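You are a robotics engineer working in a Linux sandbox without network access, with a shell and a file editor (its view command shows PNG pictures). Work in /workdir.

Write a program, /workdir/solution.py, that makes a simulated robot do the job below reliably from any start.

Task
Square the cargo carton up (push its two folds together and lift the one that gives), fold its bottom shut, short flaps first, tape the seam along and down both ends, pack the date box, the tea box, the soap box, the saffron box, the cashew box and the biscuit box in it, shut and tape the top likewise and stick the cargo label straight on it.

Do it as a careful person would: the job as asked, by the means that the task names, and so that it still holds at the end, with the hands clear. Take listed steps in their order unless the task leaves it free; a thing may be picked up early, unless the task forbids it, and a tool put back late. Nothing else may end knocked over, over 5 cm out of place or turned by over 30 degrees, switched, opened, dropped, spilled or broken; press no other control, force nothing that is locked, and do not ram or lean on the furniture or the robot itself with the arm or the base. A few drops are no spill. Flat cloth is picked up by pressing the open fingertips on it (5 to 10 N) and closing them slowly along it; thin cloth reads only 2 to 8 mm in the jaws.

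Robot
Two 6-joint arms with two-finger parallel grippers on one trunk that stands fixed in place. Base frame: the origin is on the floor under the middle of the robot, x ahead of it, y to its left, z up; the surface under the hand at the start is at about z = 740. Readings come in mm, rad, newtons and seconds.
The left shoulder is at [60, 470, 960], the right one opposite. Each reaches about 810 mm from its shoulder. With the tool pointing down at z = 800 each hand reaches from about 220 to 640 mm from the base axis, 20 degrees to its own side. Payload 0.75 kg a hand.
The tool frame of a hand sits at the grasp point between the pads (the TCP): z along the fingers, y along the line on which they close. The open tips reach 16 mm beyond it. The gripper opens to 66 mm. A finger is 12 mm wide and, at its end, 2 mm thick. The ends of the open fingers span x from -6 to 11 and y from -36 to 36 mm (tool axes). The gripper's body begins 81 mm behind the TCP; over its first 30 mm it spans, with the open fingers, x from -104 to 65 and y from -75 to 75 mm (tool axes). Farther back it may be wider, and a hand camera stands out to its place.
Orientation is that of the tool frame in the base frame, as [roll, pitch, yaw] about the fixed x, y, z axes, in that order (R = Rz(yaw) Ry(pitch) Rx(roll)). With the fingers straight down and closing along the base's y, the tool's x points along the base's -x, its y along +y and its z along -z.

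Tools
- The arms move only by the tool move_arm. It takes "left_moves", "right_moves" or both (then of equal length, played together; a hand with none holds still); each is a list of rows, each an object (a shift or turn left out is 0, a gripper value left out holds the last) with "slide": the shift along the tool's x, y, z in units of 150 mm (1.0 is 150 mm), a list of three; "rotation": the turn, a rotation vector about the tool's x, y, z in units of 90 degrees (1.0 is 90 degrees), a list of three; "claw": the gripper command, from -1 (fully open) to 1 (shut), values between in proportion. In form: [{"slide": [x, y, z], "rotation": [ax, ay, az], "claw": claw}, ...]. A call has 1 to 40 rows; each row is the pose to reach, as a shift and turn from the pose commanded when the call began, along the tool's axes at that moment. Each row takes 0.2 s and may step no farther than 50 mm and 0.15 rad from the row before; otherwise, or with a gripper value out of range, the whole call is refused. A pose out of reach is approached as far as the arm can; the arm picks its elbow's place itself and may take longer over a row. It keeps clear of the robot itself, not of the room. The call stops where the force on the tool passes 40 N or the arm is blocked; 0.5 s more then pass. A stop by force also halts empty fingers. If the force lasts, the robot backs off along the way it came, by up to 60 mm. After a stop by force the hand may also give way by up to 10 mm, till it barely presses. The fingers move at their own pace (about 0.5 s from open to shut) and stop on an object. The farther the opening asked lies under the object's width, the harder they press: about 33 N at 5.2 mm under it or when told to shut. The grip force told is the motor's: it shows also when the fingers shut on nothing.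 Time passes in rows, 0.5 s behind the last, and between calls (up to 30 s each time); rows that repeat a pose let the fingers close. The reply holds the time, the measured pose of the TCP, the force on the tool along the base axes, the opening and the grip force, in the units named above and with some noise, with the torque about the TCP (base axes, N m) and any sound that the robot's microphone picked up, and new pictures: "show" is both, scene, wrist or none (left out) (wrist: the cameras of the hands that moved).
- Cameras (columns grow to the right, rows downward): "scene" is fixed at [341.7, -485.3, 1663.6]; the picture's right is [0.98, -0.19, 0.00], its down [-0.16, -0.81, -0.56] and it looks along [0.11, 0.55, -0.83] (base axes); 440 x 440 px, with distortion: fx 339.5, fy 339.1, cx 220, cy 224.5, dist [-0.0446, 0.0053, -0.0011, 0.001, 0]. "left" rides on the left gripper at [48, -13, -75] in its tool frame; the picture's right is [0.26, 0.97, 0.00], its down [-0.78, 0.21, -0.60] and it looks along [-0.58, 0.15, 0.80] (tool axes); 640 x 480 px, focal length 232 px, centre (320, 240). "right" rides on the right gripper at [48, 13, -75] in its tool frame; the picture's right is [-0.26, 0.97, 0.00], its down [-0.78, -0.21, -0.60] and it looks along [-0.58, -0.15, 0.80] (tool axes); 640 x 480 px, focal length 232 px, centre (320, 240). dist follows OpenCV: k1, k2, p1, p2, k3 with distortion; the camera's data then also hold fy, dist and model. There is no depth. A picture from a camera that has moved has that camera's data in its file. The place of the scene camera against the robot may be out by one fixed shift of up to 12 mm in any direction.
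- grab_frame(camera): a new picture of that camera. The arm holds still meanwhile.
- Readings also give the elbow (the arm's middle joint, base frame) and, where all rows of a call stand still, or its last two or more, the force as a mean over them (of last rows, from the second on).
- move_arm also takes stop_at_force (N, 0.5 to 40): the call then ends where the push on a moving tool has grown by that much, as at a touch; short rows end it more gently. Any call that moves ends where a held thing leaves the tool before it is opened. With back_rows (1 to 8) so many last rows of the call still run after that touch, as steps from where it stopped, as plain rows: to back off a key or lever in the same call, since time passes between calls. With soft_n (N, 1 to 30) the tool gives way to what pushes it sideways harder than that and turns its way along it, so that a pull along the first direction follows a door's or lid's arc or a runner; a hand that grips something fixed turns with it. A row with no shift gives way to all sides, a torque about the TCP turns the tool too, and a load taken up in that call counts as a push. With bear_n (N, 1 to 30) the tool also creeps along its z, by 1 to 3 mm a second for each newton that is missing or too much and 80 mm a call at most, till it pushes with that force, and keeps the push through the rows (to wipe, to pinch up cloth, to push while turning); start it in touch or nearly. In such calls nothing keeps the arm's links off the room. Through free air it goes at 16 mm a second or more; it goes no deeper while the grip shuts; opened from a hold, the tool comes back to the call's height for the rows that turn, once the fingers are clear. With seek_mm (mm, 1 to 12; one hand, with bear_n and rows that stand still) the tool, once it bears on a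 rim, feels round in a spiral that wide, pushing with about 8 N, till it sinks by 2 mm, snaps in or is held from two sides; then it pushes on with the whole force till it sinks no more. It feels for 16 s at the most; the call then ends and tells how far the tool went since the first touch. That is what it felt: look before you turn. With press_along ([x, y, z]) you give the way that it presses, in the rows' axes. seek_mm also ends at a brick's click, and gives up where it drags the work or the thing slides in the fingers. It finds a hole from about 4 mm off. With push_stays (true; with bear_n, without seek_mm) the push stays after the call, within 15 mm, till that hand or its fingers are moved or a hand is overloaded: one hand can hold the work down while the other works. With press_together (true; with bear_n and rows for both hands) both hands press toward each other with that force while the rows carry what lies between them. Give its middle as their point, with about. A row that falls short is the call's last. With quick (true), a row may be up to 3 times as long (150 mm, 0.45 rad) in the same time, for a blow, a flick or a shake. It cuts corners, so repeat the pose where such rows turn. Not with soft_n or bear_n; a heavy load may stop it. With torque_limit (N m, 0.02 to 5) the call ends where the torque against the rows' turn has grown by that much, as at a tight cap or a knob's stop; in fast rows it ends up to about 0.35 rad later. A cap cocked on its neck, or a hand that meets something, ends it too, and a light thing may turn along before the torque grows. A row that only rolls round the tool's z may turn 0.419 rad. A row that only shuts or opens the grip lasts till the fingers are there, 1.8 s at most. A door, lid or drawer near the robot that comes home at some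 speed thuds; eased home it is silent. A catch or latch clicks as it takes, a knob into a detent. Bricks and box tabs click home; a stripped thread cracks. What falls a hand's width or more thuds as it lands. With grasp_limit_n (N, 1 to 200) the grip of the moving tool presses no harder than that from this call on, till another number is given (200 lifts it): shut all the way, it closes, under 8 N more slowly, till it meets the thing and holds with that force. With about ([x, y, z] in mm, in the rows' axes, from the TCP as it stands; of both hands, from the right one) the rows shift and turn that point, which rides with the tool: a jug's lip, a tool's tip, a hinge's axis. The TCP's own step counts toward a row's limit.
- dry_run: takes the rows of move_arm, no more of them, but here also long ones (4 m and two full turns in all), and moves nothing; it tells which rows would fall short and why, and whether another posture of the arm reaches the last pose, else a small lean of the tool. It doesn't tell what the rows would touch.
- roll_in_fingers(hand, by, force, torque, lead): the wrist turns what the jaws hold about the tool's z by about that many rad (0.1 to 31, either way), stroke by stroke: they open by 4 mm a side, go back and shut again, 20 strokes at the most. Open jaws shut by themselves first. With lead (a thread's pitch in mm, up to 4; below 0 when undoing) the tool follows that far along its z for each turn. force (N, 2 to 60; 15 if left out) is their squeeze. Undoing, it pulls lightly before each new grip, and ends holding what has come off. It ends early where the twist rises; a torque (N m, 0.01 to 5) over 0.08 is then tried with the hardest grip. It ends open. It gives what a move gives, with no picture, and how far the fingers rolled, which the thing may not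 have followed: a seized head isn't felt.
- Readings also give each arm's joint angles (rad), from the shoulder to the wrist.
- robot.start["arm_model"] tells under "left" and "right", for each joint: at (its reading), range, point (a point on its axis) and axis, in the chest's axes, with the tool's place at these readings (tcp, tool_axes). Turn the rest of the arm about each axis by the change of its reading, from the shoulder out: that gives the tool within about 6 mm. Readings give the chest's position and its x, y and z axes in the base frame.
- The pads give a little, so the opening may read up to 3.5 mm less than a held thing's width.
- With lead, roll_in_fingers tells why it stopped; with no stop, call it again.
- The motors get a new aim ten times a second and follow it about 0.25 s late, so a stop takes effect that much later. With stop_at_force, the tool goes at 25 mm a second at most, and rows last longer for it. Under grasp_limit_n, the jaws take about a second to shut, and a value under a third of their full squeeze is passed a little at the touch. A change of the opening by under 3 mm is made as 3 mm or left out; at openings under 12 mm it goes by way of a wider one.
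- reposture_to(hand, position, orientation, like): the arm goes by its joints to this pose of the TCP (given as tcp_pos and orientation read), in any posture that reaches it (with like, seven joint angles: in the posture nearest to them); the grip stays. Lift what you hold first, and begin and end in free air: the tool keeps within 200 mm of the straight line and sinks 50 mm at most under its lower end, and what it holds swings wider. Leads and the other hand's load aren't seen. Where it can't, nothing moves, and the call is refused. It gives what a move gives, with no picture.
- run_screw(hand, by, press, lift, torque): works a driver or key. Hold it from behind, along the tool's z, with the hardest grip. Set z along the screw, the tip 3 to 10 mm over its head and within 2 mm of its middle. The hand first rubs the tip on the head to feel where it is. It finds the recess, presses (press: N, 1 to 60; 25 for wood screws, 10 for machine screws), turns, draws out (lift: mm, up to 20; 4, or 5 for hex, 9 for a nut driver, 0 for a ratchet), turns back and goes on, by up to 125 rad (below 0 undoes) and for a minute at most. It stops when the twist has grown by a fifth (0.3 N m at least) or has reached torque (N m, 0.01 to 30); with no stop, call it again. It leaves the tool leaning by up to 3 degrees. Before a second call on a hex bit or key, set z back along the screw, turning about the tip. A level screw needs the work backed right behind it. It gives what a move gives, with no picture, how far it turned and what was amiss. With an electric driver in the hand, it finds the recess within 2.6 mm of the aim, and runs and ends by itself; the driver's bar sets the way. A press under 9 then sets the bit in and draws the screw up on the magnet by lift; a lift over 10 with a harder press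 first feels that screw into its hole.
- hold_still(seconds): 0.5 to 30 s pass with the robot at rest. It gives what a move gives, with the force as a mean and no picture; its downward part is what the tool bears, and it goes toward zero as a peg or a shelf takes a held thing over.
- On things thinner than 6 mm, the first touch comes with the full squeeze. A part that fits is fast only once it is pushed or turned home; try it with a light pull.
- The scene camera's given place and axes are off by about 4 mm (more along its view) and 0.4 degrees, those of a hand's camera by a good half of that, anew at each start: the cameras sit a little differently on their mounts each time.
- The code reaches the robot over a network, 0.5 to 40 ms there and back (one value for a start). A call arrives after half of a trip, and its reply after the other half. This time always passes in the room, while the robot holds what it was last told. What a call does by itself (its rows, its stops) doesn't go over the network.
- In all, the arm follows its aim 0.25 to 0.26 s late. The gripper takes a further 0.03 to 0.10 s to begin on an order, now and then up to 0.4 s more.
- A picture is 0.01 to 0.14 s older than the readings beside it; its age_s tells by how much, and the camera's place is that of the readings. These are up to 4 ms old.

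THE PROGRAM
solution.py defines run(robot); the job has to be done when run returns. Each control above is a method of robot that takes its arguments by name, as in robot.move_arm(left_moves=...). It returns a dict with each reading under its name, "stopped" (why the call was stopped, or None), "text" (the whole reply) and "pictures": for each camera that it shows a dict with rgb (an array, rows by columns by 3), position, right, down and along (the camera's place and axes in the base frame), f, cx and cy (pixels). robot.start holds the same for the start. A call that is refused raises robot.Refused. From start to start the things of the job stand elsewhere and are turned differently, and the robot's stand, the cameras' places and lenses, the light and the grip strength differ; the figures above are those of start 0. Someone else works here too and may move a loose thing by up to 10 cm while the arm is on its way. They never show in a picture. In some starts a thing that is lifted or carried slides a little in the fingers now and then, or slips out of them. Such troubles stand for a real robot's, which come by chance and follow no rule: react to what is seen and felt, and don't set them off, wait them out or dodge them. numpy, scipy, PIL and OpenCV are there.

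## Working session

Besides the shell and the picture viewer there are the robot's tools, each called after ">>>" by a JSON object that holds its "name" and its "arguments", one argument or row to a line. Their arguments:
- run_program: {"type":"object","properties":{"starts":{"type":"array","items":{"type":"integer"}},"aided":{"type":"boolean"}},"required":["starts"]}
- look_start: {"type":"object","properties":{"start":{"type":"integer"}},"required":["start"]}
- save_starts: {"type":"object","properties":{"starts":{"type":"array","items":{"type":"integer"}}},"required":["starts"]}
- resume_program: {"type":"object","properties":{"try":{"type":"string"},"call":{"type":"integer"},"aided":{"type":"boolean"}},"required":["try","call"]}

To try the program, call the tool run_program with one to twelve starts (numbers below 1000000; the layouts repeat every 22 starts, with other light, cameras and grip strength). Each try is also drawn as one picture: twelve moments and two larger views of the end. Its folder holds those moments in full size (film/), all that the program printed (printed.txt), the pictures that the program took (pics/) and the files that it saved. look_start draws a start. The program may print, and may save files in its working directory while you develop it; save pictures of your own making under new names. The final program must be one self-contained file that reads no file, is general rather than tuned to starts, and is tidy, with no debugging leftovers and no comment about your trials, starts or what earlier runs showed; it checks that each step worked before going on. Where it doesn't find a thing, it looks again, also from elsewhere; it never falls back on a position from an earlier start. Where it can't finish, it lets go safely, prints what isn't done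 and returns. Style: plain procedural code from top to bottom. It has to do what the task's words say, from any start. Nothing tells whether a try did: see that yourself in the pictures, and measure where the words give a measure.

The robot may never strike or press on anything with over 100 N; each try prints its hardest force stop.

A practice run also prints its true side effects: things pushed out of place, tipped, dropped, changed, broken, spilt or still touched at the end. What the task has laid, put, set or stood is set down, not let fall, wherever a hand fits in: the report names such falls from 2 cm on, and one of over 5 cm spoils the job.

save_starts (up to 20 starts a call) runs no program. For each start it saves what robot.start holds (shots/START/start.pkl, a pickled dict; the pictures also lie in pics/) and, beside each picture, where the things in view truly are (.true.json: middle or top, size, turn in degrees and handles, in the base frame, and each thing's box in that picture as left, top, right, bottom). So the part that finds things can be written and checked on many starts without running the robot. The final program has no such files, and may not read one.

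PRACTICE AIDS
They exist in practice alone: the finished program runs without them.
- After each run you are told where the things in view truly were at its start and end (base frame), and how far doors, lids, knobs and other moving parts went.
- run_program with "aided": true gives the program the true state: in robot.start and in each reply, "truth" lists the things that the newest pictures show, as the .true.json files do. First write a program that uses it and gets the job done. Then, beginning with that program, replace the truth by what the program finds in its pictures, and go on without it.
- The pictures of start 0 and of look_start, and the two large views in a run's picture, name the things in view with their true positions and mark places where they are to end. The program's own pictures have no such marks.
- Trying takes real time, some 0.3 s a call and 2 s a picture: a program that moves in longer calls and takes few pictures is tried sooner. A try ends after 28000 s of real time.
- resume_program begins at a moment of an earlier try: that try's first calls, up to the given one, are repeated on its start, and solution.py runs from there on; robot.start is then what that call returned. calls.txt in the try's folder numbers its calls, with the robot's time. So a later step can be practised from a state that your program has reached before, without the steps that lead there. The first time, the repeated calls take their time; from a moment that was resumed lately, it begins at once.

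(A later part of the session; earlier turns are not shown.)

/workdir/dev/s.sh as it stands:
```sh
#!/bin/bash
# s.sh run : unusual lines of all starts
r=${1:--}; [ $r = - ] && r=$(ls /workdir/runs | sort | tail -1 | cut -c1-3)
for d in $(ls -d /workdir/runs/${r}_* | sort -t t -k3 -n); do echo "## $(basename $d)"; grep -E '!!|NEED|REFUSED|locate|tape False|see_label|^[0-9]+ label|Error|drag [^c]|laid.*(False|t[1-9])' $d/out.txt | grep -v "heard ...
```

```bash
cd /workdir; cat src/p6.py
```

```text
# ---------------------------------------------------------------- taping

HANGING = tilted(0, 52, 180).T                             # the gun's axes in the tool, once it hangs in the jaws
ON_SEAM = np.array([[-1.0, 0, 0], [0, 0, 1], [0, 1, 0]])   # its axes in the carton's, with the handle level
GUN_BALLS = [(230, -35, 0, 28), (200, -10, 0, 35), (125, 26, 0, 60), (40, 0, 0, 20), (-50, 0, 0, 20)]
ON_EDGE = (2, 3, 4)                                        # their numbers among the ways that the gun may lie
END, TAIL = 135.5, 52                                      # where the roller's middle is on an end wall; how far down it goes


def on_handle(x):
    """A point of the lying gun's handle, from the point of the table under its hub."""
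    return GUN_LIES[LIE['gun']][0] @ ([x, 0, 0] - HUB) + 27 * UP


def gun_grasp(place, lift=0, back=0):
    return at(beside(place, *on_handle(35) + lift * UP), tilted(place[2], 42, 180), (0, 0, back))


def rolling_over(place):
    """The poses that roll a gun which lies upside down about its hub till it tips, and the one that is clear of it then."""
    turns = [rz(place[2]) @ ry(np.interp(angle, [0, 60], [10, 32])) @ rx(angle) for angle in range(0, 131, 10)]
    poses = [at(beside(place, 0, 0, 64) + axes @ [-87, HUB[1], -6], axes @ HANGING.T) for axes in turns]
    return poses + [moved(poses[-1], -125 * poses[-1][1][:, 2])]


def gun_path(place):
    return [gun_grasp(place, 50, 40), gun_grasp(place)] + (rolling_over(place)[::2] if LIE['gun'] else [gun_grasp(place, 150)])


def gun_grasp_cost(place, margin=0):
    """How badly the gun's place suits the right arm, even if it should lie farther off by margin."""
    place = place + np.r_[margin * unit(place[:2] - SHOULDER['right'][:2]), 0]
    near_edge = max(0, SHOULDER['right'][1] - 30 - place[1])
    return lack_of_room('right', gun_path(place), 44, ('gun', 'table')) + crowding(blocks_of('gun', place), 15, 'gun') + near_edge


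def swing_cost(place, goal):
    """By how much the handle is beyond easy reach while the gun, dragged to the goal, is swung round there."""
    ends = [beside(np.r_[goal[:2], angle], *on_handle(-35)) for angle in np.linspace(place[2], goal[2], 4)]
    return (goal[2] != place[2]) * max(0, max(norm((end - SHOULDER['right'])[:2]) for end in ends) - 680) / 2


def slide_gun(goal):
    """One stroke towards a place: tip the gun over if it stands on edge, else drag its hub there, else swing its handle round."""
    place = PLACE['gun']
    if LIE['gun'] in ON_EDGE:
        drag('gun', np.r_[beside(place, 0, -85, 0)[:2], place[2]], {'right': (0, 48, 58)}, 0, 0, 65)
    elif norm(goal[:2] - place[:2]) > 18:
        drag('gun', np.r_[goal[:2], place[2]], {'right': (0, 0, 54)}, 10, 56)
    else:
        angle = np.clip(wrap(goal[2] - place[2]), -45, 45)
        side = math.copysign(1, angle)
        drag('gun', place + [0, 0, angle + 6 * side], {'right': on_handle(-35) + [0, 28 * side, 0]}, 0, 0)


def make_gun_handy():
    """Tip, drag and swing the gun till it lies well for the right hand, or as well as it can."""
    for _ in range(8):
        place, lie = PLACE['gun'], LIE['gun']
        if lie in ON_EDGE:
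            slide_gun(place)
            continue
        if gun_grasp_cost(place) <= 6:
            return
        goal = better_place('gun', place, lambda goal: gun_grasp_cost(goal, 15) + swing_cost(place, goal), range(-180, 180, 15))
        if not norm(goal - place):
            return
        for _ in range(6):
            slide_gun(goal)
            if LIE['gun'] != lie or norm(PLACE['gun'] - goal) < 20 or gun_grasp_cost(PLACE['gun']) <= 6:
                break
    need(LIE['gun'] not in ON_EDGE, 'the tape gun cannot be laid flat')


def roll_gun_over(place):
    *arc, clear = rolling_over(place)
    carry('right', weight=3.0, lever=HANGING @ [65, -10, 0])
    glide('right', *arc, moved(arc[-1], -6 * UP), step=6)
    carry('right')
    grip('right', 66)
    glide('right', clear, step=6)
    draw_back('right')
    note_place('gun', place)
    locate('gun', 'right', shoot('scene', 'right'))


def see_gun():
    """Measure with the hand's own camera how the gun lies in the jaws. Tells whether it is there."""
    point, axes, _ = pose_of('right')

    def lie(values):
        own = turn(values[:3]) @ HANGING
        return own @ [-38, 0, 6] + values[3:], own

    def model(values):
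        handle, own = lie(values)
        return [(point + axes @ (handle + own @ c), axes @ own @ R, half) for c, R, half in HANDLE + HUB_FACE]

    views = shoot('right')
    guess = GUN.get('values', np.zeros(6)) * [0, 1, 0, 1, 0, 1]
    GUN['values'] = fit(views, model, guess, [1.5, 8, 1.5, 8, 1.5, 8], red_on_rest, (50, 25, 10, 4), 4.0)
    handle, own = lie(GUN['values'])
    GUN.update(roller=handle + own @ ROLLER, axes=own)
    carry('right', [(*(handle + own @ ball[:3]), ball[3]) for ball in GUN_BALLS], 4.0, handle + own @ [100, 10, 0], GUN['roller'])
    return gap_of('right') > 8 and agreement(views, model(GUN['values']), red_on_rest, 4.0) > 0.4


def take_gun():
    """Take the gun by its handle, after rolling it over if it lies upside down."""
    for _ in range(12):
        make_gun_handy()
        if not come_over('gun', {'right': gun_path(PLACE['gun'])}, 44):
            continue
        place = PLACE['gun']
        glide('right', gun_grasp(place, 22, 20), free=True)
        glide('right', gun_grasp(place, 4), step=8, free=True)
        settle('right')
        grip('right', 0, grasp_limit_n=200)
        if gap_of('right') > 12 and LIE['gun']:
            roll_gun_over(place)
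            continue
        if gap_of('right') > 12:
            ARM['right']['taken'] = aim_of('right')
            carry('right', [(0, 0, 0, 1)], 4.0, HANGING @ [65, 10, 0])
            glide('right', gun_grasp(place, 24), step=5)
            glide('right', gun_grasp(place, 150))
            GUN.clear()
            if see_gun():
                del ROOM['gun']
                return
            if gap_of('right') > 8:
                glide('right', gun_grasp(place, 4), step=8)
            carry('right')
        grip('right', 44)
        glide('right', moved(aim_of('right'), 20 * (UP - aim_of('right')[1][:, 2])), gun_grasp(place, 150, 40), free=True)
    need(False, 'the tape gun cannot be picked up')


def put_gun_down():
    """Lay the gun as near to its first place as the arm can take it up again, or find it if it falls. Tells whether it got there."""
    place = PLACE['gun at first']
    if gun_grasp_cost(place) > 6:
        place = better_place('gun', place, lambda goal: gun_grasp_cost(goal, 10), (0,))
    shift = GUN['roller'] - GUN['axes'] @ (ROLLER - [38, 0, -6])
    down = [at(pose[0], pose[1], shift) for pose in (gun_grasp(place, lift) for lift in (120, 45, 4))]
    held = gap_of('right') > 8 and travel('right', *down) and glide('right', down[1])
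    carry('right')
    if held:
        glide('right', down[2], step=5)
        grip('right', 44)
        glide('right', *[moved(down[2], lift * UP - back * down[2][1][:, 2]) for lift, back in ((21, 20), (86, 40))], free=True)
    else:
        grip('right', 44)
        wait(2)
    point, axes, _ = pose_of('right')
    note_place('gun', place if held else np.r_[(point + axes @ HANGING @ (HUB - [38, 0, -6]))[:2], heading(axes @ HANGING)])
    locate('gun', 'right', shoot('scene', 'right'))
    return norm(PLACE['gun'][:2] - place[:2]) < 100


def roller_pose(x, z, slope, along=0, down=0, y=0):
    """The gun with its roller at x, y, z from the middle of the top, pushing along the seam and down."""
    axes = CARTON['axes'] @ ry(-slope) @ ON_SEAM @ GUN['axes'].T
    return at(on_top(x, y, z), axes, GUN['roller'], CARTON['axes'] @ [along, 0, -down])


def roll(*points, step=6):
    need(glide('right', *[roller_pose(*point) for point in points], step=step), 'the tape gun was held up')
    point, axes, _ = pose_of('right')
    return (point + axes @ GUN['roller'] - on_top(0, 0, 0)) @ CARTON['axes']


def across_seam(z, down=0):
    """The left hand's open fingertips on both long flaps."""
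    return at(on_top(88, 0, z), lean(35, 0, 180), (4, 0, 16), -down * UP)


def beside_seam(z, down=0):
    return at(on_top(10, -58, z), lean(15, -32), TIP, -down * UP)


def lay_tape():
    """Roll up the far end, along the seam and down the near end while the left hand holds the carton."""
    whole = [(-165, 25, 78), (-150, -TAIL, 82), (-END, 20, 78), (0, 12, 78), (102, 12, 76), (104, 12, 38), (END, -TAIL, 38), (160, -76, 70)]
    travel('left', across_seam(75), across_seam(0), gap=66)
    need(travel('right', *[roller_pose(*point) for point in whole]) and see_gun(), 'the tape gun slipped')
    see_carton()
    glide('left', across_seam(50), free=True)
    glide('left', across_seam(42), across_seam(34, 14), across_seam(0, 20), across_seam(0, 24), step=6)
    need(missed('left') < 15, 'the long flaps cannot be pressed shut')
    note_carton(upper=(90,) * 4)
    glide('right', roller_pose(-160, -TAIL + 2, 80), roller_pose(-150, -TAIL, 80), step=8, free=True)
    see_carton()
    x = roll((-END, -TAIL, 82), (-END, -TAIL, 82, 9))[0]
    need(abs(x + 128) < 17, 'the roller does not meet the far end')
    roll((x, -TAIL, 82, 9), (x, -5, 72, 9))
    roll((x, 2, 72, 9), (x, 12, 75, 4), (x + 3, 22, 78), (x + 26, 22, 78), step=4)
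    need(see_gun(), 'the tape gun slipped')
    z = roll((x + 27, 14, 78), (x + 27, 14, 78, 0, 9))[2]
    need(abs(z - 13) < 12, 'the roller does not meet the top')
    roll((x + 35, z, 78, 3, 9), (15, z, 80, 3, 9))
    glide('left', across_seam(3), across_seam(20), at(on_top(150, -60, 70), across_seam(0)[1]), step=10, free=True)
    travel('left', moved(beside_seam(60), CARTON['axes'] @ [-20, -72, 0]), beside_seam(0), gap=0)
    need(see_gun(), 'the tape gun slipped')
    z = roll((102, z, 76, 3, 9), (104, z - 2, 38, 2, 8))[2]
    glide('left', beside_seam(30), beside_seam(0), beside_seam(0, 20), step=10)
    roll((114, z + 2, 38, 4, 7), step=3)
    roll((118, z + 2, 38, 4), (140, z, 39, 3), (141, z - 18, 39, 2), step=4)
    x = roll((END, z - 20, 38), (END, z - 20, 38, -9), step=3)[0]
    need(abs(x - 124) < 16, 'the roller does not meet the near end')
    roll((x, z - 12 - TAIL, 38, -9, 1), step=4)
    roll((x + 2, -TAIL, 48, -5), (x + 14, -60, 54, -2), (x + 20, -68, 58, -2), (x + 22, -74, 62, -2),
         (x + 24, -76, 70, -2), (x + 40, -74, 70))
    roll((175, -20, 75))
    glide('left', beside_seam(2), beside_seam(30), moved(beside_seam(70), CARTON['axes'] @ [10, -72, 0]), step=10, free=True)
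    park('left')


def shows_tape(view, points):
    """Whether most of the points are in the tape's colour or, where it glares, lighter and redder than the bare card beside them."""
    bare = project(view, np.vstack([points + y * CARTON['axes'][:, 1] for y in (-48, 48)]))
    weights = sample(colour(view, 'card'), bare) + 1e-6
    hue, light = (np.average(sample(view[key], bare), weights=weights) for key in ('hue', 'light'))
    view['colours']['glare'] = ramp(np.abs(view['hue'] - hue + 11), 9, 7) * ramp(view['light'], 1.02 * light, 1.06 * light)
    return share_of([view], ('tape', 'glare') if weights.sum() > 4 else ('tape',), points) > 0.5


def tape_holds():
    """Whether the pictures show tape along the seam and down both ends; if not, it gets a second look from elsewhere."""
    near, far, above = [], [], []
    for y, z in ((70, 110), (10, 180)):
        near += look('left', on_top(250, -y, z), on_top(100, 0, -10))
        far += look('right', on_top(-250, y, z), on_top(-100, 0, -10))
        see_carton()
        park('left')
        above += shoot('scene')
        strips = [(near + far + above, [on_top(x + dx, y, 0) for dx in range(0, 51, 10) for y in (-9, 9)]) for x in (-115, -55, 5, 65)]
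        strips += [(views, [on_top(x, y, z) for z in (-12, -22, -32) for y in (-9, 0, 9)]) for views, x in ((near, 123.5), (far, -123.5))]
        if all(any(shows_tape(view, np.array(points)) for view in views) for views, points in strips):
            return True
    return False


def tape_seam():
    taped = False
    for _ in range(7):
        take_gun()
        try:
            if not taped:
                lay_tape()
        except RuntimeError as trouble:
            print('Taping is broken off, as %s.' % trouble)
            for hand in HANDS:
                draw_back(hand)
            park('left')
        laid_down = put_gun_down()
        taped = tape_holds()
        if taped and laid_down:
            return
    need(taped, 'the tape is not all along the seam and down both ends')


def return_gun():
    """Slide the gun back to where it lay at first, if it had to be pulled nearer."""
    def off():
        return 100 * LIE['gun'] + max(norm(beside(PLACE['gun'], *spot) - beside(home, *spot)) for spot in ((0, 0, 0), -HUB))

    home = PLACE['gun at first']
    for _ in range(8):
        if off() > 28:
            slide_gun(home)
    need(off() < 42, 'the tape gun is not back in its place')
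```

```bash
cd /workdir; cat src/p7.py src/p3.py
```

```text
# ---------------------------------------------------------------- turning the carton over and packing it

DIAGONAL = 29.0   # from the seam to the line through two upright edges
# the quarters of the carton: place along it, side, the hand's lean along it and the grasp's offset from the box's middle
SLOTS = [(55, 1, 0, -9), (55, -1, 0, -9), (-48, 1, 27, 8), (-48, -1, 27, 8)]


def on_edge(hand, middle, azimuth, pitch, roll, over=0, force=0, back=0):
    """Open fingers round an upright edge of the carton, which has turned by over about the line between the hands."""
    line = rz(azimuth)[:, 0]
    inwards = line * MIRROR[hand]
    axes = turn(-line * over) @ turn(np.cross(UP, inwards) * pitch) @ frame(inwards, UP) @ rz(roll)
    return at(middle - inwards * (123 + back), axes, TIP, force * inwards)


def turn_over():
    """Hold the carton between two opposite edges and stand it on its taped bottom."""
    goal = free_place(*PACK_PLACE)

    def station(z, over, pitches, force=0, back=0):
        start = np.r_[CARTON['middle'][:2], heading(CARTON['axes']) % 360 - DIAGONAL]
        x, y, azimuth = start + (goal + [0, 0, DIAGONAL] - start) * over / 180
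        return {hand: on_edge(hand, np.array([x, y, z]), azimuth, pitch, roll, over, force, back)
                for hand, pitch, roll in zip(HANDS, pitches, (168, 0))}

    def swing():
        return [station(932, over, (0, (45 if over < 90 else -25) * cos(over) ** 2), 9) for over in range(0, 181, 5)]

    high, low, first, last = ON_FLAPS - 32, ON_BOTTOM + 32, (15, 45), (-38, -35)
    for hand in HANDS:
        way = [station(880, 0, first, 0, 65), station(high, 0, first)] + swing()[::3] + [station(low, 180, last)]
        travel(hand, *[poses[hand] for poses in way], gap=66)
    see_carton()
    glide_both([station(high, 0, first, 0, 45)], free=True)
    glide_both([station(high, 0, first, 0, 12)], step=10, free=True)
    glide_both([station(high, 0, first), station(high, 0, first, 9)], step=3)
    need(max(missed(hand) for hand in HANDS) < 14, 'the hands do not meet the carton\'s edges')
    glide_both([station(870, 0, first, 9)], step=5)
    glide_both(swing(), step=8)
    glide_both([station(890, 180, (-10, -35), 9), station(low + 21, 180, last, 9)], step=8)
    glide_both([station(low, 180, last, 9)], step=4)
    glide_both([station(low + 2, 180, last), station(low + 4, 180, last, 0, 15), station(low + 36, 180, last, 0, 60)], step=6)
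    note_carton(middle=np.r_[goal[:2], ON_BOTTOM], axes=rz(goal[2]), skew=0, upper=(0,) * 4, lower=(90,) * 4)
    see_carton()


def slide_carton():
    """Slide the upright carton between two opposite edges to where it can be shut and taped."""
    goal = free_place(*WORK_PLACE)

    def station(share, z, force=0, back=0):
        start = np.r_[CARTON['middle'][:2], heading(CARTON['axes']) % 360]
        x, y, angle = start + (goal - start) * share
        return {hand: on_edge(hand, np.array([x, y, z]), angle - DIAGONAL, pitch, 180, 0, force, back)
                for hand, pitch in zip(HANDS, (30, 59))}

    for _ in range(3):
        if off_from(goal) < 16:
            return
        for hand in HANDS:
            travel(hand, station(0, 860, 0, 65)[hand], *[station(k / 10, 820)[hand] for k in range(11)], gap=66)
        see_carton()
        glide_both([station(0, 820, 0, 45)], free=True)
        glide_both([station(0, 820, 0, 12)], step=10, free=True)
        glide_both([station(0, 820), station(0, 820, 8)], step=3)
        glide_both([station(k / 20, 820, 8) for k in range(1, 21)])
        glide_both([station(1, 820), station(1, 822, 0, 15), station(1, 865, 0, 60)], step=6)
        note_carton(middle=np.r_[goal[:2], ON_BOTTOM], axes=rz(goal[2]))
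        see_carton()
    need(off_from(goal) < 25, 'the carton does not stand where it can be shut')


def size_of(name):
    """Length, width and height of a box as it lies, and the height of its grasp."""
    length, width, height = 2 * THINGS[name][LIE[name]][0][0][2]
    return length, width, height, height - 3 if height > 25 else height + 1


def box_grasp(name, slot, place, across, lift=0):
    point = beside(place, slot[3], -TIP[2] * sin(across), size_of(name)[3] + lift)
    return at(point, rz(place[2]) @ rx(across) @ ry(slot[2]) @ DOWN)


def best_grasp(name, slot, place):
    """Cost, half turn and sideways lean of the easiest grasp of a box."""
    best = (np.inf, 0, 0)
    for across in (0, 5, -5, 10, -10, 15, -15, 20, -20):
        for half_turn in (0, 180) if (across / 4) ** 2 < best[0] else ():
            poses = [box_grasp(name, slot, place + [0, 0, half_turn], across, lift) for lift in (70, 0)]
            cost = (across / 4) ** 2 + lack_of_room('left', poses, 66, (name, 'table'), 8) + min(best_run('left', poses)[0], 20) / 2
            best = min(best, (cost, half_turn, across))
    return best


def take_box(name, slot):
    """Take a box by its long sides, after sliding it if the hand cannot get at it."""
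    for _ in range(8):
        place, (length, width, height, level) = PLACE[name], size_of(name)
        cost, half_turn, across = best_grasp(name, slot, place)
        if cost > 24:
            goal = better_place(name, place, lambda goal: best_grasp(name, slot, goal)[0], (-30, 0, 30))
            if best_grasp(name, slot, goal)[0] < cost - 5:
                drag(name, goal, {'left': (0, 0, height)}, 5, min(24, width - 12))
                continue
        if not come_over(name, {'left': [box_grasp(name, slot, place + [0, 0, half_turn], across, lift) for lift in (70, 20, 0)]}, 66):
            continue
        place = PLACE[name] + [0, 0, half_turn]
        hold = box_grasp(name, slot, place, across)
        glide('left', moved(hold, 28 * UP), free=True)
        glide('left', hold, step=8)
        grip('left', 0, grasp_limit_n=12)
        if abs(gap_of('left') - width) < 8:
            axes, ARM['left']['taken'] = (ry(slot[2]) @ DOWN).T, hold
            carry('left', [(*(axes @ [x - slot[3], 0, height / 2 - level]), 32) for x in (20 - length / 2, 0, length / 2 - 20)], 1.0)
            clear_of_stand = moved(hold, [max(0, 300 - place[0]) / 2, 0, 90])
            if glide('left', moved(hold, 20 * UP), step=6) and glide('left', clear_of_stand) and gap_of('left') > width - 8:
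                del ROOM[name]
                return
            carry('left')
        grip('left', 66)
        glide('left', moved(hold, 90 * UP), free=True)
    need(False, 'the %s box cannot be picked up' % name)


def lay_box(name, slot, base):
    """Lower the held box past the flaps onto base, leaning the hand so that it fits in. Tells whether the box got there."""
    (x, side, along, offset), (_, width, _, level) = slot, size_of(name)
    y = side * min(29 + base / 6, 35)
    across = 0.6 * y
    floor = TABLE + 7.5 + base + level * cos(across) + width / 2 * sin(abs(across))

    def spot(y, z, share=1.0):
        return at(on_top(x + offset, y, z - on_top(0, 0, 0)[2]), CARTON['axes'] @ rx(share * across) @ ry(along) @ DOWN)

    if not travel('left', moved(spot(0, 995, 0), (215 - x) * CARTON['axes'][:, 0]), spot(0, 995, 0), spot(y, 900), spot(y, floor)):
        return False
    see_carton()
    if not glide('left', spot(0, 995, 0), spot(5 * side, 960, 0.2), step=20, free=True) or gap_of('left') < width - 8:
        return False
    low = min(floor + 22, 848)
    if glide('left', spot(y + 8 * side, 900), spot(y + 8 * side, 868), spot(y - 6 * side, 848), spot(y - 6 * side, low), step=10):
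        glide('left', spot(y, floor + 12), spot(y, floor), step=4)
    held = gap_of('left') > width - 8
    carry('left')
    grip('left', min(66, width + 14))
    glide('left', spot(y - side, max(floor + 25, pose_of('left')[0][2])), spot(y, 880), spot(0, 965, 0), step=15, free=True)
    return held


def look_inside(bases):
    """For each box, how much of each quarter of the carton shows its colour."""
    travel('left', at(on_top(35, 0, 125), lean(0, 0)), gap=66)
    views = shoot('left')
    quarters = [block(on_top(x, 42 * side, base - 68), CARTON['axes'], (45, 32, 0)) for (x, side, _, _), base in zip(SLOTS, bases)]
    return {name: np.array([share_of(views, (name,), points_of([quarter], (0,), 14)) for quarter in quarters]) for name in BOXES}


def pack():
    """Lay each box in the lowest quarter and see it there. One that slips is picked up again, unless it has fallen in."""
    park('right')
    bases = np.zeros(len(SLOTS))
    shares = look_inside(bases)
    for name in BOXES:
        for attempt in range(8):
            need(attempt < 7, 'the %s box keeps slipping' % name)
            number = np.flatnonzero(bases <= bases.min() + 8)[0]
            take_box(name, SLOTS[number])
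            laid = lay_box(name, SLOTS[number], bases[number])
            carry('left')
            under_hand = np.r_[pose_of('left')[0][:2], PLACE[name][2]]
            before, shares = shares, look_inside(bases)
            gain = shares[name] - before[name]
            if laid and gain[number] > 0.02:
                bases[number] += size_of(name)[2]
                break
            if gain.max() > 0.07:
                bases[gain > 0.4 * gain.max()] += BOXES[name][2] + 6
                break
            note_place(name, under_hand)
            locate(name, 'left')
    grip('left', 66, grasp_limit_n=200)


# ---------------------------------------------------------------- finding the things

# for each way that a thing may lie: what the pictures show of it, its colours and their least share, its masks and its headings
THINGS = {name: [(box_blocks(size), (name,), 0.14, on_table, range(0, 180, 10)) for size in ((a, b, c), (a, c, b))]
          for name, (a, b, c) in BOXES.items()}
THINGS['gun'] = [(gun_blocks(HANDLE + HUB_FACE), ('red',), 0.6, red_on_rest, range(0, 360, 10)),
                 (gun_blocks(HANDLE + ROLL + NOSE + PLATE, 1), ('red', 'tape'), 0.2, gun_on_table, range(0, 360, 10))]
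THINGS['gun'] += [(gun_blocks(HANDLE + ROLL + NOSE, lie), ('red', 'tape'), 0.4, gun_on_table, range(0, 360, 10)) for lie in (2, 3, 4)]
THINGS['label'] = [(LABEL, ('white',), 0.3, white_on_rest, range(-60, 61, 10))]
THINGS['leaflet'] = [(LEAFLET, ('white',), 0.14, white_on_table, range(-40, 41, 5))]
THINGS['carton'] = [(flat_blocks(FLAT_SKEW), ('brown',), 0.14, card_on_table, range(-50, 51, 3))]
STANCES = [(81, 3, 128, -67, 40, -98), (72, -4, 130, -58, 29, -105), (28, -10, 143, 85, 27, -39), (-36, -31, 149, 56, 89, 14),
           (31, -15, 147, 88, 26, 90), (-3, 34, 83, 58, 91, 129), (79, 29, 87, -48, 61, 64), (68, 10, 117, -54, 37, 63)]
HAND_DOUBT = [2, 1.5, 1.5, 4, 4, 4, 1.5, 1.5, 1.5, 0.2, 0.2, 0.2]
SCENE_DOUBT = [7, 7, 7, 0.3, 0.3, 0.3]


def beside(place, x, y, z):
    """A point given from a place on the table."""
    return np.array([place[0], place[1], TABLE]) + rz(place[2]) @ [x, y, z]


def blocks_of(name, place):
    lie = LIE.get(name, 0)
    if name == 'gun':
        return placed(gun_blocks(HANDLE + ROLL[::3] + NOSE, lie), place)
    return placed(THINGS[name][lie][0] + (FEEDER if name == 'label' else []), place)


def note_place(name, place):
    PLACE[name], ROOM[name] = np.array(place[:3], float), blocks_of(name, place)


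def note_carton(**news):
    CARTON.update(news)
    ROOM['carton'] = carton_blocks(**CARTON)


def calibrate():
    """Work out the offsets of joints and cameras from views of the flat carton."""
    def offsets(values):
        return {'left': values[3:15], 'right': values[15:27], 'scene': values[27:]}

    flat = blocks, _, _, masks, _ = THINGS['carton'][0]
    for hand in HANDS[::-1]:
        park(hand)
    for _ in range(3):
        views = shoot('scene')
        for hand in HANDS:
            for stance in STANCES:
                play({hand: route(hand, np.array(stance, float), 66)}, {hand: 66}, free=True)
                views += shoot(hand)
            park(hand)
        place = find(views[:1], *flat, find(views[:1], *flat)[1])[1]
        before, after = (find(scene, *flat, place)[1] for scene in (views[:1], shoot('scene')))
        if norm(after - before) > 5:
            continue
        values = fit(views, lambda v: placed(blocks, v), np.r_[place, np.zeros(30)], [30, 30, 6] + 2 * HAND_DOUBT + SCENE_DOUBT,
                     masks, (60, 40, 25, 10, 4, 3), 12.0, lambda v: [camera(view, offsets(v)) for view in views])
        CAL.update(offsets(values))
        for hand in HANDS:
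            resync(hand)
        if all(agreement([view for view in views if view['name'] == name], placed(blocks, values), masks) > 0.75 for name in CAL):
            note_place('carton', values)
            return
    need(False, 'the views of the flat carton do not agree')


def sweep(hand, variant=0):
    """Views of the hand's half of the table."""
    views = []
    for x in (260, 440, 620):
        spot = np.array([x, -MIRROR[hand] * (380, 200, 520)[variant], TABLE])
        views += look(hand, spot + [(320 - x) * 0.6, 0, 340], spot, (0, 1, 0))
    return views


def look_at(hand, name, place):
    """A near view of a thing from above."""
    spot = np.mean([c for c, _, _ in blocks_of(name, place)[:2]], 0)
    towards = (SHOULDER[hand] - spot) * [0.2, 0.2, 0]
    return look(hand, spot + towards + (260 if name == 'gun' else 210) * UP, spot, rz(place[2])[:, 0])


def recognise(name, views, near):
    """Score, place and lie of a thing in the views."""
    others = [b for other in THINGS if other != name and other in PLACE for b in ROOM.get(other, ())]
    best = find(views, *THINGS[name][0], near, others) + (0,)
    for lie in range(1, len(THINGS[name])):
        if best[0] < 0.8:
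            score, place = find(views, *THINGS[name][lie], near, others)
            best = max(best, (score - 0.05, place, lie), key=lambda x: x[0])
    return best


def locate(name, hand, views=()):
    """Find a thing in the views or, if they are unclear or show it tipped over, in new ones. Tells how far it was off."""
    known, lay = PLACE.get(name), LIE.get(name, 0)
    score, place, lie = recognise(name, views, known)
    finds = [(score if lie == lay else min(score, 0.5), place, lie)]
    for attempt in range(6):
        score, place, LIE[name] = finds[-1]
        if score > 0.6:
            break
        views = sweep(hand, attempt // 2) + shoot('scene') if attempt % 2 else look_at(hand, name, place)
        finds.append(recognise(name, views, known if attempt % 2 else place))
    score, place, LIE[name] = max(finds, key=lambda x: x[0])
    need(score > 0.42, 'the %s is nowhere to be seen' % name)
    if known is not None:
        place[2] = known[2] + wrap(place[2] - known[2], 180 if name in BOXES else 360)
    note_place(name, place)
    return np.inf if known is None or LIE[name] != lay else norm(place - known)


def come_over(name, paths, gap, leeway=13):
    """Bring the hands to the starts of their paths and look again. Tells whether the thing still lies where it was."""
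    for hand, path in paths.items():
        travel(hand, *path, gap=gap)
    hover = aim_of(hand)
    if locate(name, hand, shoot('scene', *paths)) > leeway:
        return False
    PLACE.setdefault(name + ' at first', PLACE[name])
    if aim_of(hand) is not hover:
        travel(hand, *path, gap=gap)
    return missed(hand) < 15


def survey():
    for hand in HANDS:
        ARM[hand] = {}
        carry(hand)
        resync(hand)
    ROOM['table'] = [block((700, 0, TABLE - 20), np.eye(3), (500, 900, 20))]
    ROOM['unseen'] = [block((700, 0, TABLE), np.eye(3), (500, 900, 80))]
    ROOM['leaflet'] = [block((900, 0, TABLE), np.eye(3), (240, 340, 270))]
    calibrate()
    views = sweep('left') + sweep('right') + shoot('scene')
    by_the_wall = search(views, [(LEAFLET, lambda view: colour(view, 'white'))], range(-25, 26, 5), (720, 0), (140, 400))
    score, place = find(views, *THINGS['leaflet'][0], by_the_wall)
    if score > 0.35:
        note_place('leaflet', place)
    for name in ('gun', 'label'):
        locate(name, 'right', views)
    park('right')
    for name in BOXES:
        locate(name, 'left', views)
    del ROOM['unseen']


def see_carton(lies=False):
    """Bring the carton's place and skew up to date, searching for it if need be. Tells the angles of the upper flaps."""
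    old = dict(CARTON)

    def state(values):
        if lies:
            return dict(old, **dict(zip(('middle', 'axes', 'skew'), lying(*values[:4]))))
        return dict(old, middle=np.r_[values[:2], old['middle'][2]], axes=rz(values[2]), skew=values[3], upper=values[4:])

    def model(values):
        return carton_blocks(**state(values))

    braced = max(old['upper'][0], old['upper'][2], *old['lower']) > 75
    if lies:
        guess, doubt = np.r_[PLACE['carton'], old['skew']], [20, 20, 6, 20]
    else:
        guess = np.r_[old['middle'][:2], heading(old['axes']), 0 if braced else old['skew'], old['upper']]
        doubt = [20, 20, 6, 1.5 if braced else 6] + [8 if angle < 80 else 1 for angle in old['upper']]

    def fitted(skew=None):
        start = guess.copy()
        if skew is not None:
            start[3] = skew
            shape = [(c - TABLE * UP, R, half) for c, R, half in model(np.r_[0, 0, 0, start[3:]])]
            start[:3] = search(views, [(shape, lambda view: colour(view, 'brown') - colour(view, 'table'))],
                               guess[2] + np.arange(-48, 49, 6), guess[:2], (160, 160))
        values = fit(views, model, start, doubt, card_in_room, (20, 10, 5, 3))
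        return agreement(views, model(values), card_in_room), values

    views = [without_loads(view) for view in shoot('scene', *HANDS)]
    for attempt in range(3):
        score, values = fitted()
        if score < 0.75:
            skews = (0, 30, 60, FLAT_SKEW) if lies else (guess[3],)
            score, values = max([(score, values)] + [fitted(skew) for skew in skews], key=lambda x: x[0])
        if score > 0.62:
            PLACE['carton'] = values[:3]
            note_carton(**dict(state(values), upper=old['upper']))
            return values[4:]
        for hand in HANDS:
            if attempt < 2 and not len(ARM[hand]['held']) and not norm(aim_of(hand)[2]):
                views += map(without_loads, look(hand, old['middle'] + [-100 * attempt, -220 * MIRROR[hand], 300], old['middle']))
    need(False, 'the carton is not to be seen as it should be')


def lack_of_room(hand, poses, gap, without=(), wanted=12):
    """How badly the poses suit an arm: zero if it follows them at ease and keeps clear of the room."""
    run = best_run(hand, poses)[1]
    if run is None:
        return 1000.0
    stretch = max(norm(turn_of(pose[1].T @ eased(hand, pose)[1])) for pose in poses)
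    return strain(run) + 2 * stretch + sum(max(0, wanted - room_for(hand, q, gap, without + HANDS)) for q in run)


def crowding(blocks, wanted=15, own='carton'):
    """By how much the blocks of a thing come too near to the other things."""
    others = BEAM + [b for name, thing in ROOM.items() if name not in (own, 'table') for b in thing]
    return max(0, wanted - min(distances(points_of(a, (-1, 1), 3), b).min() for a, b in ((blocks, others), (others, blocks))))
```

```bash
cd /workdir; dev/s.sh 108 160 | grep -E '^##|!!|NEED|False' | tail -22; awk '$1>=250 && $1<=365' runs/108_start158/out.txt | cut -c1-170 | head -50; cat dev/lib.py | head -70
```

```text
## 108_start158
261 !! lay_box/lay_box/travel:481 stopped in row 10 (left hand): LEFT heard: thud
263 laid tea False [0 0 0 0] [391.  19. -70.] y44 t19
353 !! pack/take_box:1815 stopped in row 3 (left hand): the force on the tool passed its limit at 43 N (the readings are from after the stop) 
529 NEED tape_seam/lay_tape/need:2087 the tape gun slipped
533 !! tape_seam/put_gun_down/travel:481 stopped in row 18 (right hand): LEFT 
557 tape False [0.0, 0.1, 0.0, 0.0, 0.0, 0.03, 0.04, 0.0, 0.0]
## 108_start164
## 108_start165
## 108_start166
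234 !! lay_box/lay_box/travel:481 stopped in row 5 (left hand): LEFT heard: thud
236 laid date False [0 0 1 1] [276.  59. -87.] y60 t0
## 108_start167
## 108_start168
## 108_start169
448 !! label_carton/take_label:1926 None right hand OOR: row 6 (row 6: the arm would meet the robot's body; short by 7.0 mm and 0.0 rad)
## 108_start170
## 108_start171
## 108_start172
## 108_start173
## 108_start176
252 locate tea lie 0 [280.3 528.9   0.9] off 83 err [-1.5  1.6  0.9] calls 0
261 !! lay_box/lay_box/travel:481 stopped in row 10 (left hand): the held thing left the tool; the commanded pose is now the measured one heard: thud
263 laid tea False [0 0 0 0] [391.  19. -70.] y44 t19
290 locate tea lie 1 [397.9 404.9 -52.6] off inf err [-2.9  1.5 -3.6] calls 27
320 locate tea lie 0 [420.6 395.6 -37.3] off inf err [19.8 -7.7 11.7] calls 27
350 locate tea lie 0 [423.3 398.9 -35.3] off 5 err [22.5 -4.5 13.7] calls 27
353 !! pack/take_box:1815 stopped in row 3 (left hand): the force on the tool passed its limit at 43 N (the readings are from after the stop); the commanded pose is now t
363 locate tea lie 1 [409.2 423.1 -36.9] off inf err [0.4 2.8 1.1] calls 2
import pickle,glob,json,time,sys,os
for _f in sorted(glob.glob('/workdir/src/p*.py')): exec(compile(open(_f).read(),_f,'exec'))
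from PIL import Image, ImageDraw
np.set_printoptions(precision=1,suppress=True,linewidth=200)
def entries(path):
    with open(path,'rb') as f:
        while True:
            try: yield pickle.load(f)
            except EOFError: return
def rundir(r,s=None):
    if r=='-': r=sorted(glob.glob('/workdir/runs/*'))[-1].split('/')[-1][:3]
    return glob.glob('/workdir/runs/%s_start%s'%(r,'*' if s is None else s))[0]
def starts(r): return sorted(int(d.split('start')[1]) for d in glob.glob('/workdir/runs/%s_start*'%rundir(r).split('/')[-1][:3]))
def load(r,s=None): return [e for e in entries(rundir(r,s)+'/log.pkl') if 'snap' not in e]
def snap(r,s,name):
    e=[e for e in entries(rundir(r,s)+'/log.pkl') if e.get('snap')==name][-1]
    for k,v in e['state'].items(): globals()[k].clear(); globals()[k].update(v)
    LINK['reply']=e['reply']; return e
def views_of(L,cams=None):
    V=[]
    for e in L:
        LINK['reply']=e
        for n,p in e['cams'].items():
            if cams and n not in cams: continue
            rgb=cv2.imdecode(p['rgb'],1); V.append(view_of(n,dict(p,rgb=rgb))); V[-1].update(n=e['n'],rgb=rgb)
    return V
def truths(L):
    T={}
    for e in L: T.update({t['name']:t for t in e.get('truth',[])})
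    return T
def draw(v,blocks=(),masks=None):
    im=v['rgb'].copy()
    if masks:
        a,b=masks(v); im=(im*0.5+np.stack([a*127,b*0,b*127],-1)).astype(np.uint8)
    if len(blocks):
        for u in outline_pixels(v,camera(v),blocks,4)[1]:
            if abs(u).max()<3000: cv2.circle(im,(int(u[0]*16),int(u[1]*16)),12,(255,255,0),-1,cv2.LINE_AA,4)
    cv2.putText(im,'%d %s'%(v['n'],v['name']),(5,22),0,0.7,(255,255,255),2); return im
def sheet(ims,cols=3,w=480,out='/workdir/v.png'):
    h=w*3//4; W=Image.new('RGB',(w*cols,h*((len(ims)+cols-1)//cols)))
    for k,i in enumerate(ims):
        i=Image.fromarray(i); i.thumbnail((w,h)) if max(i.size[0]/w,i.size[1]/h)>1 else None; W.paste(i,(k%cols*w,k//cols*h))
    W.save(out)
```

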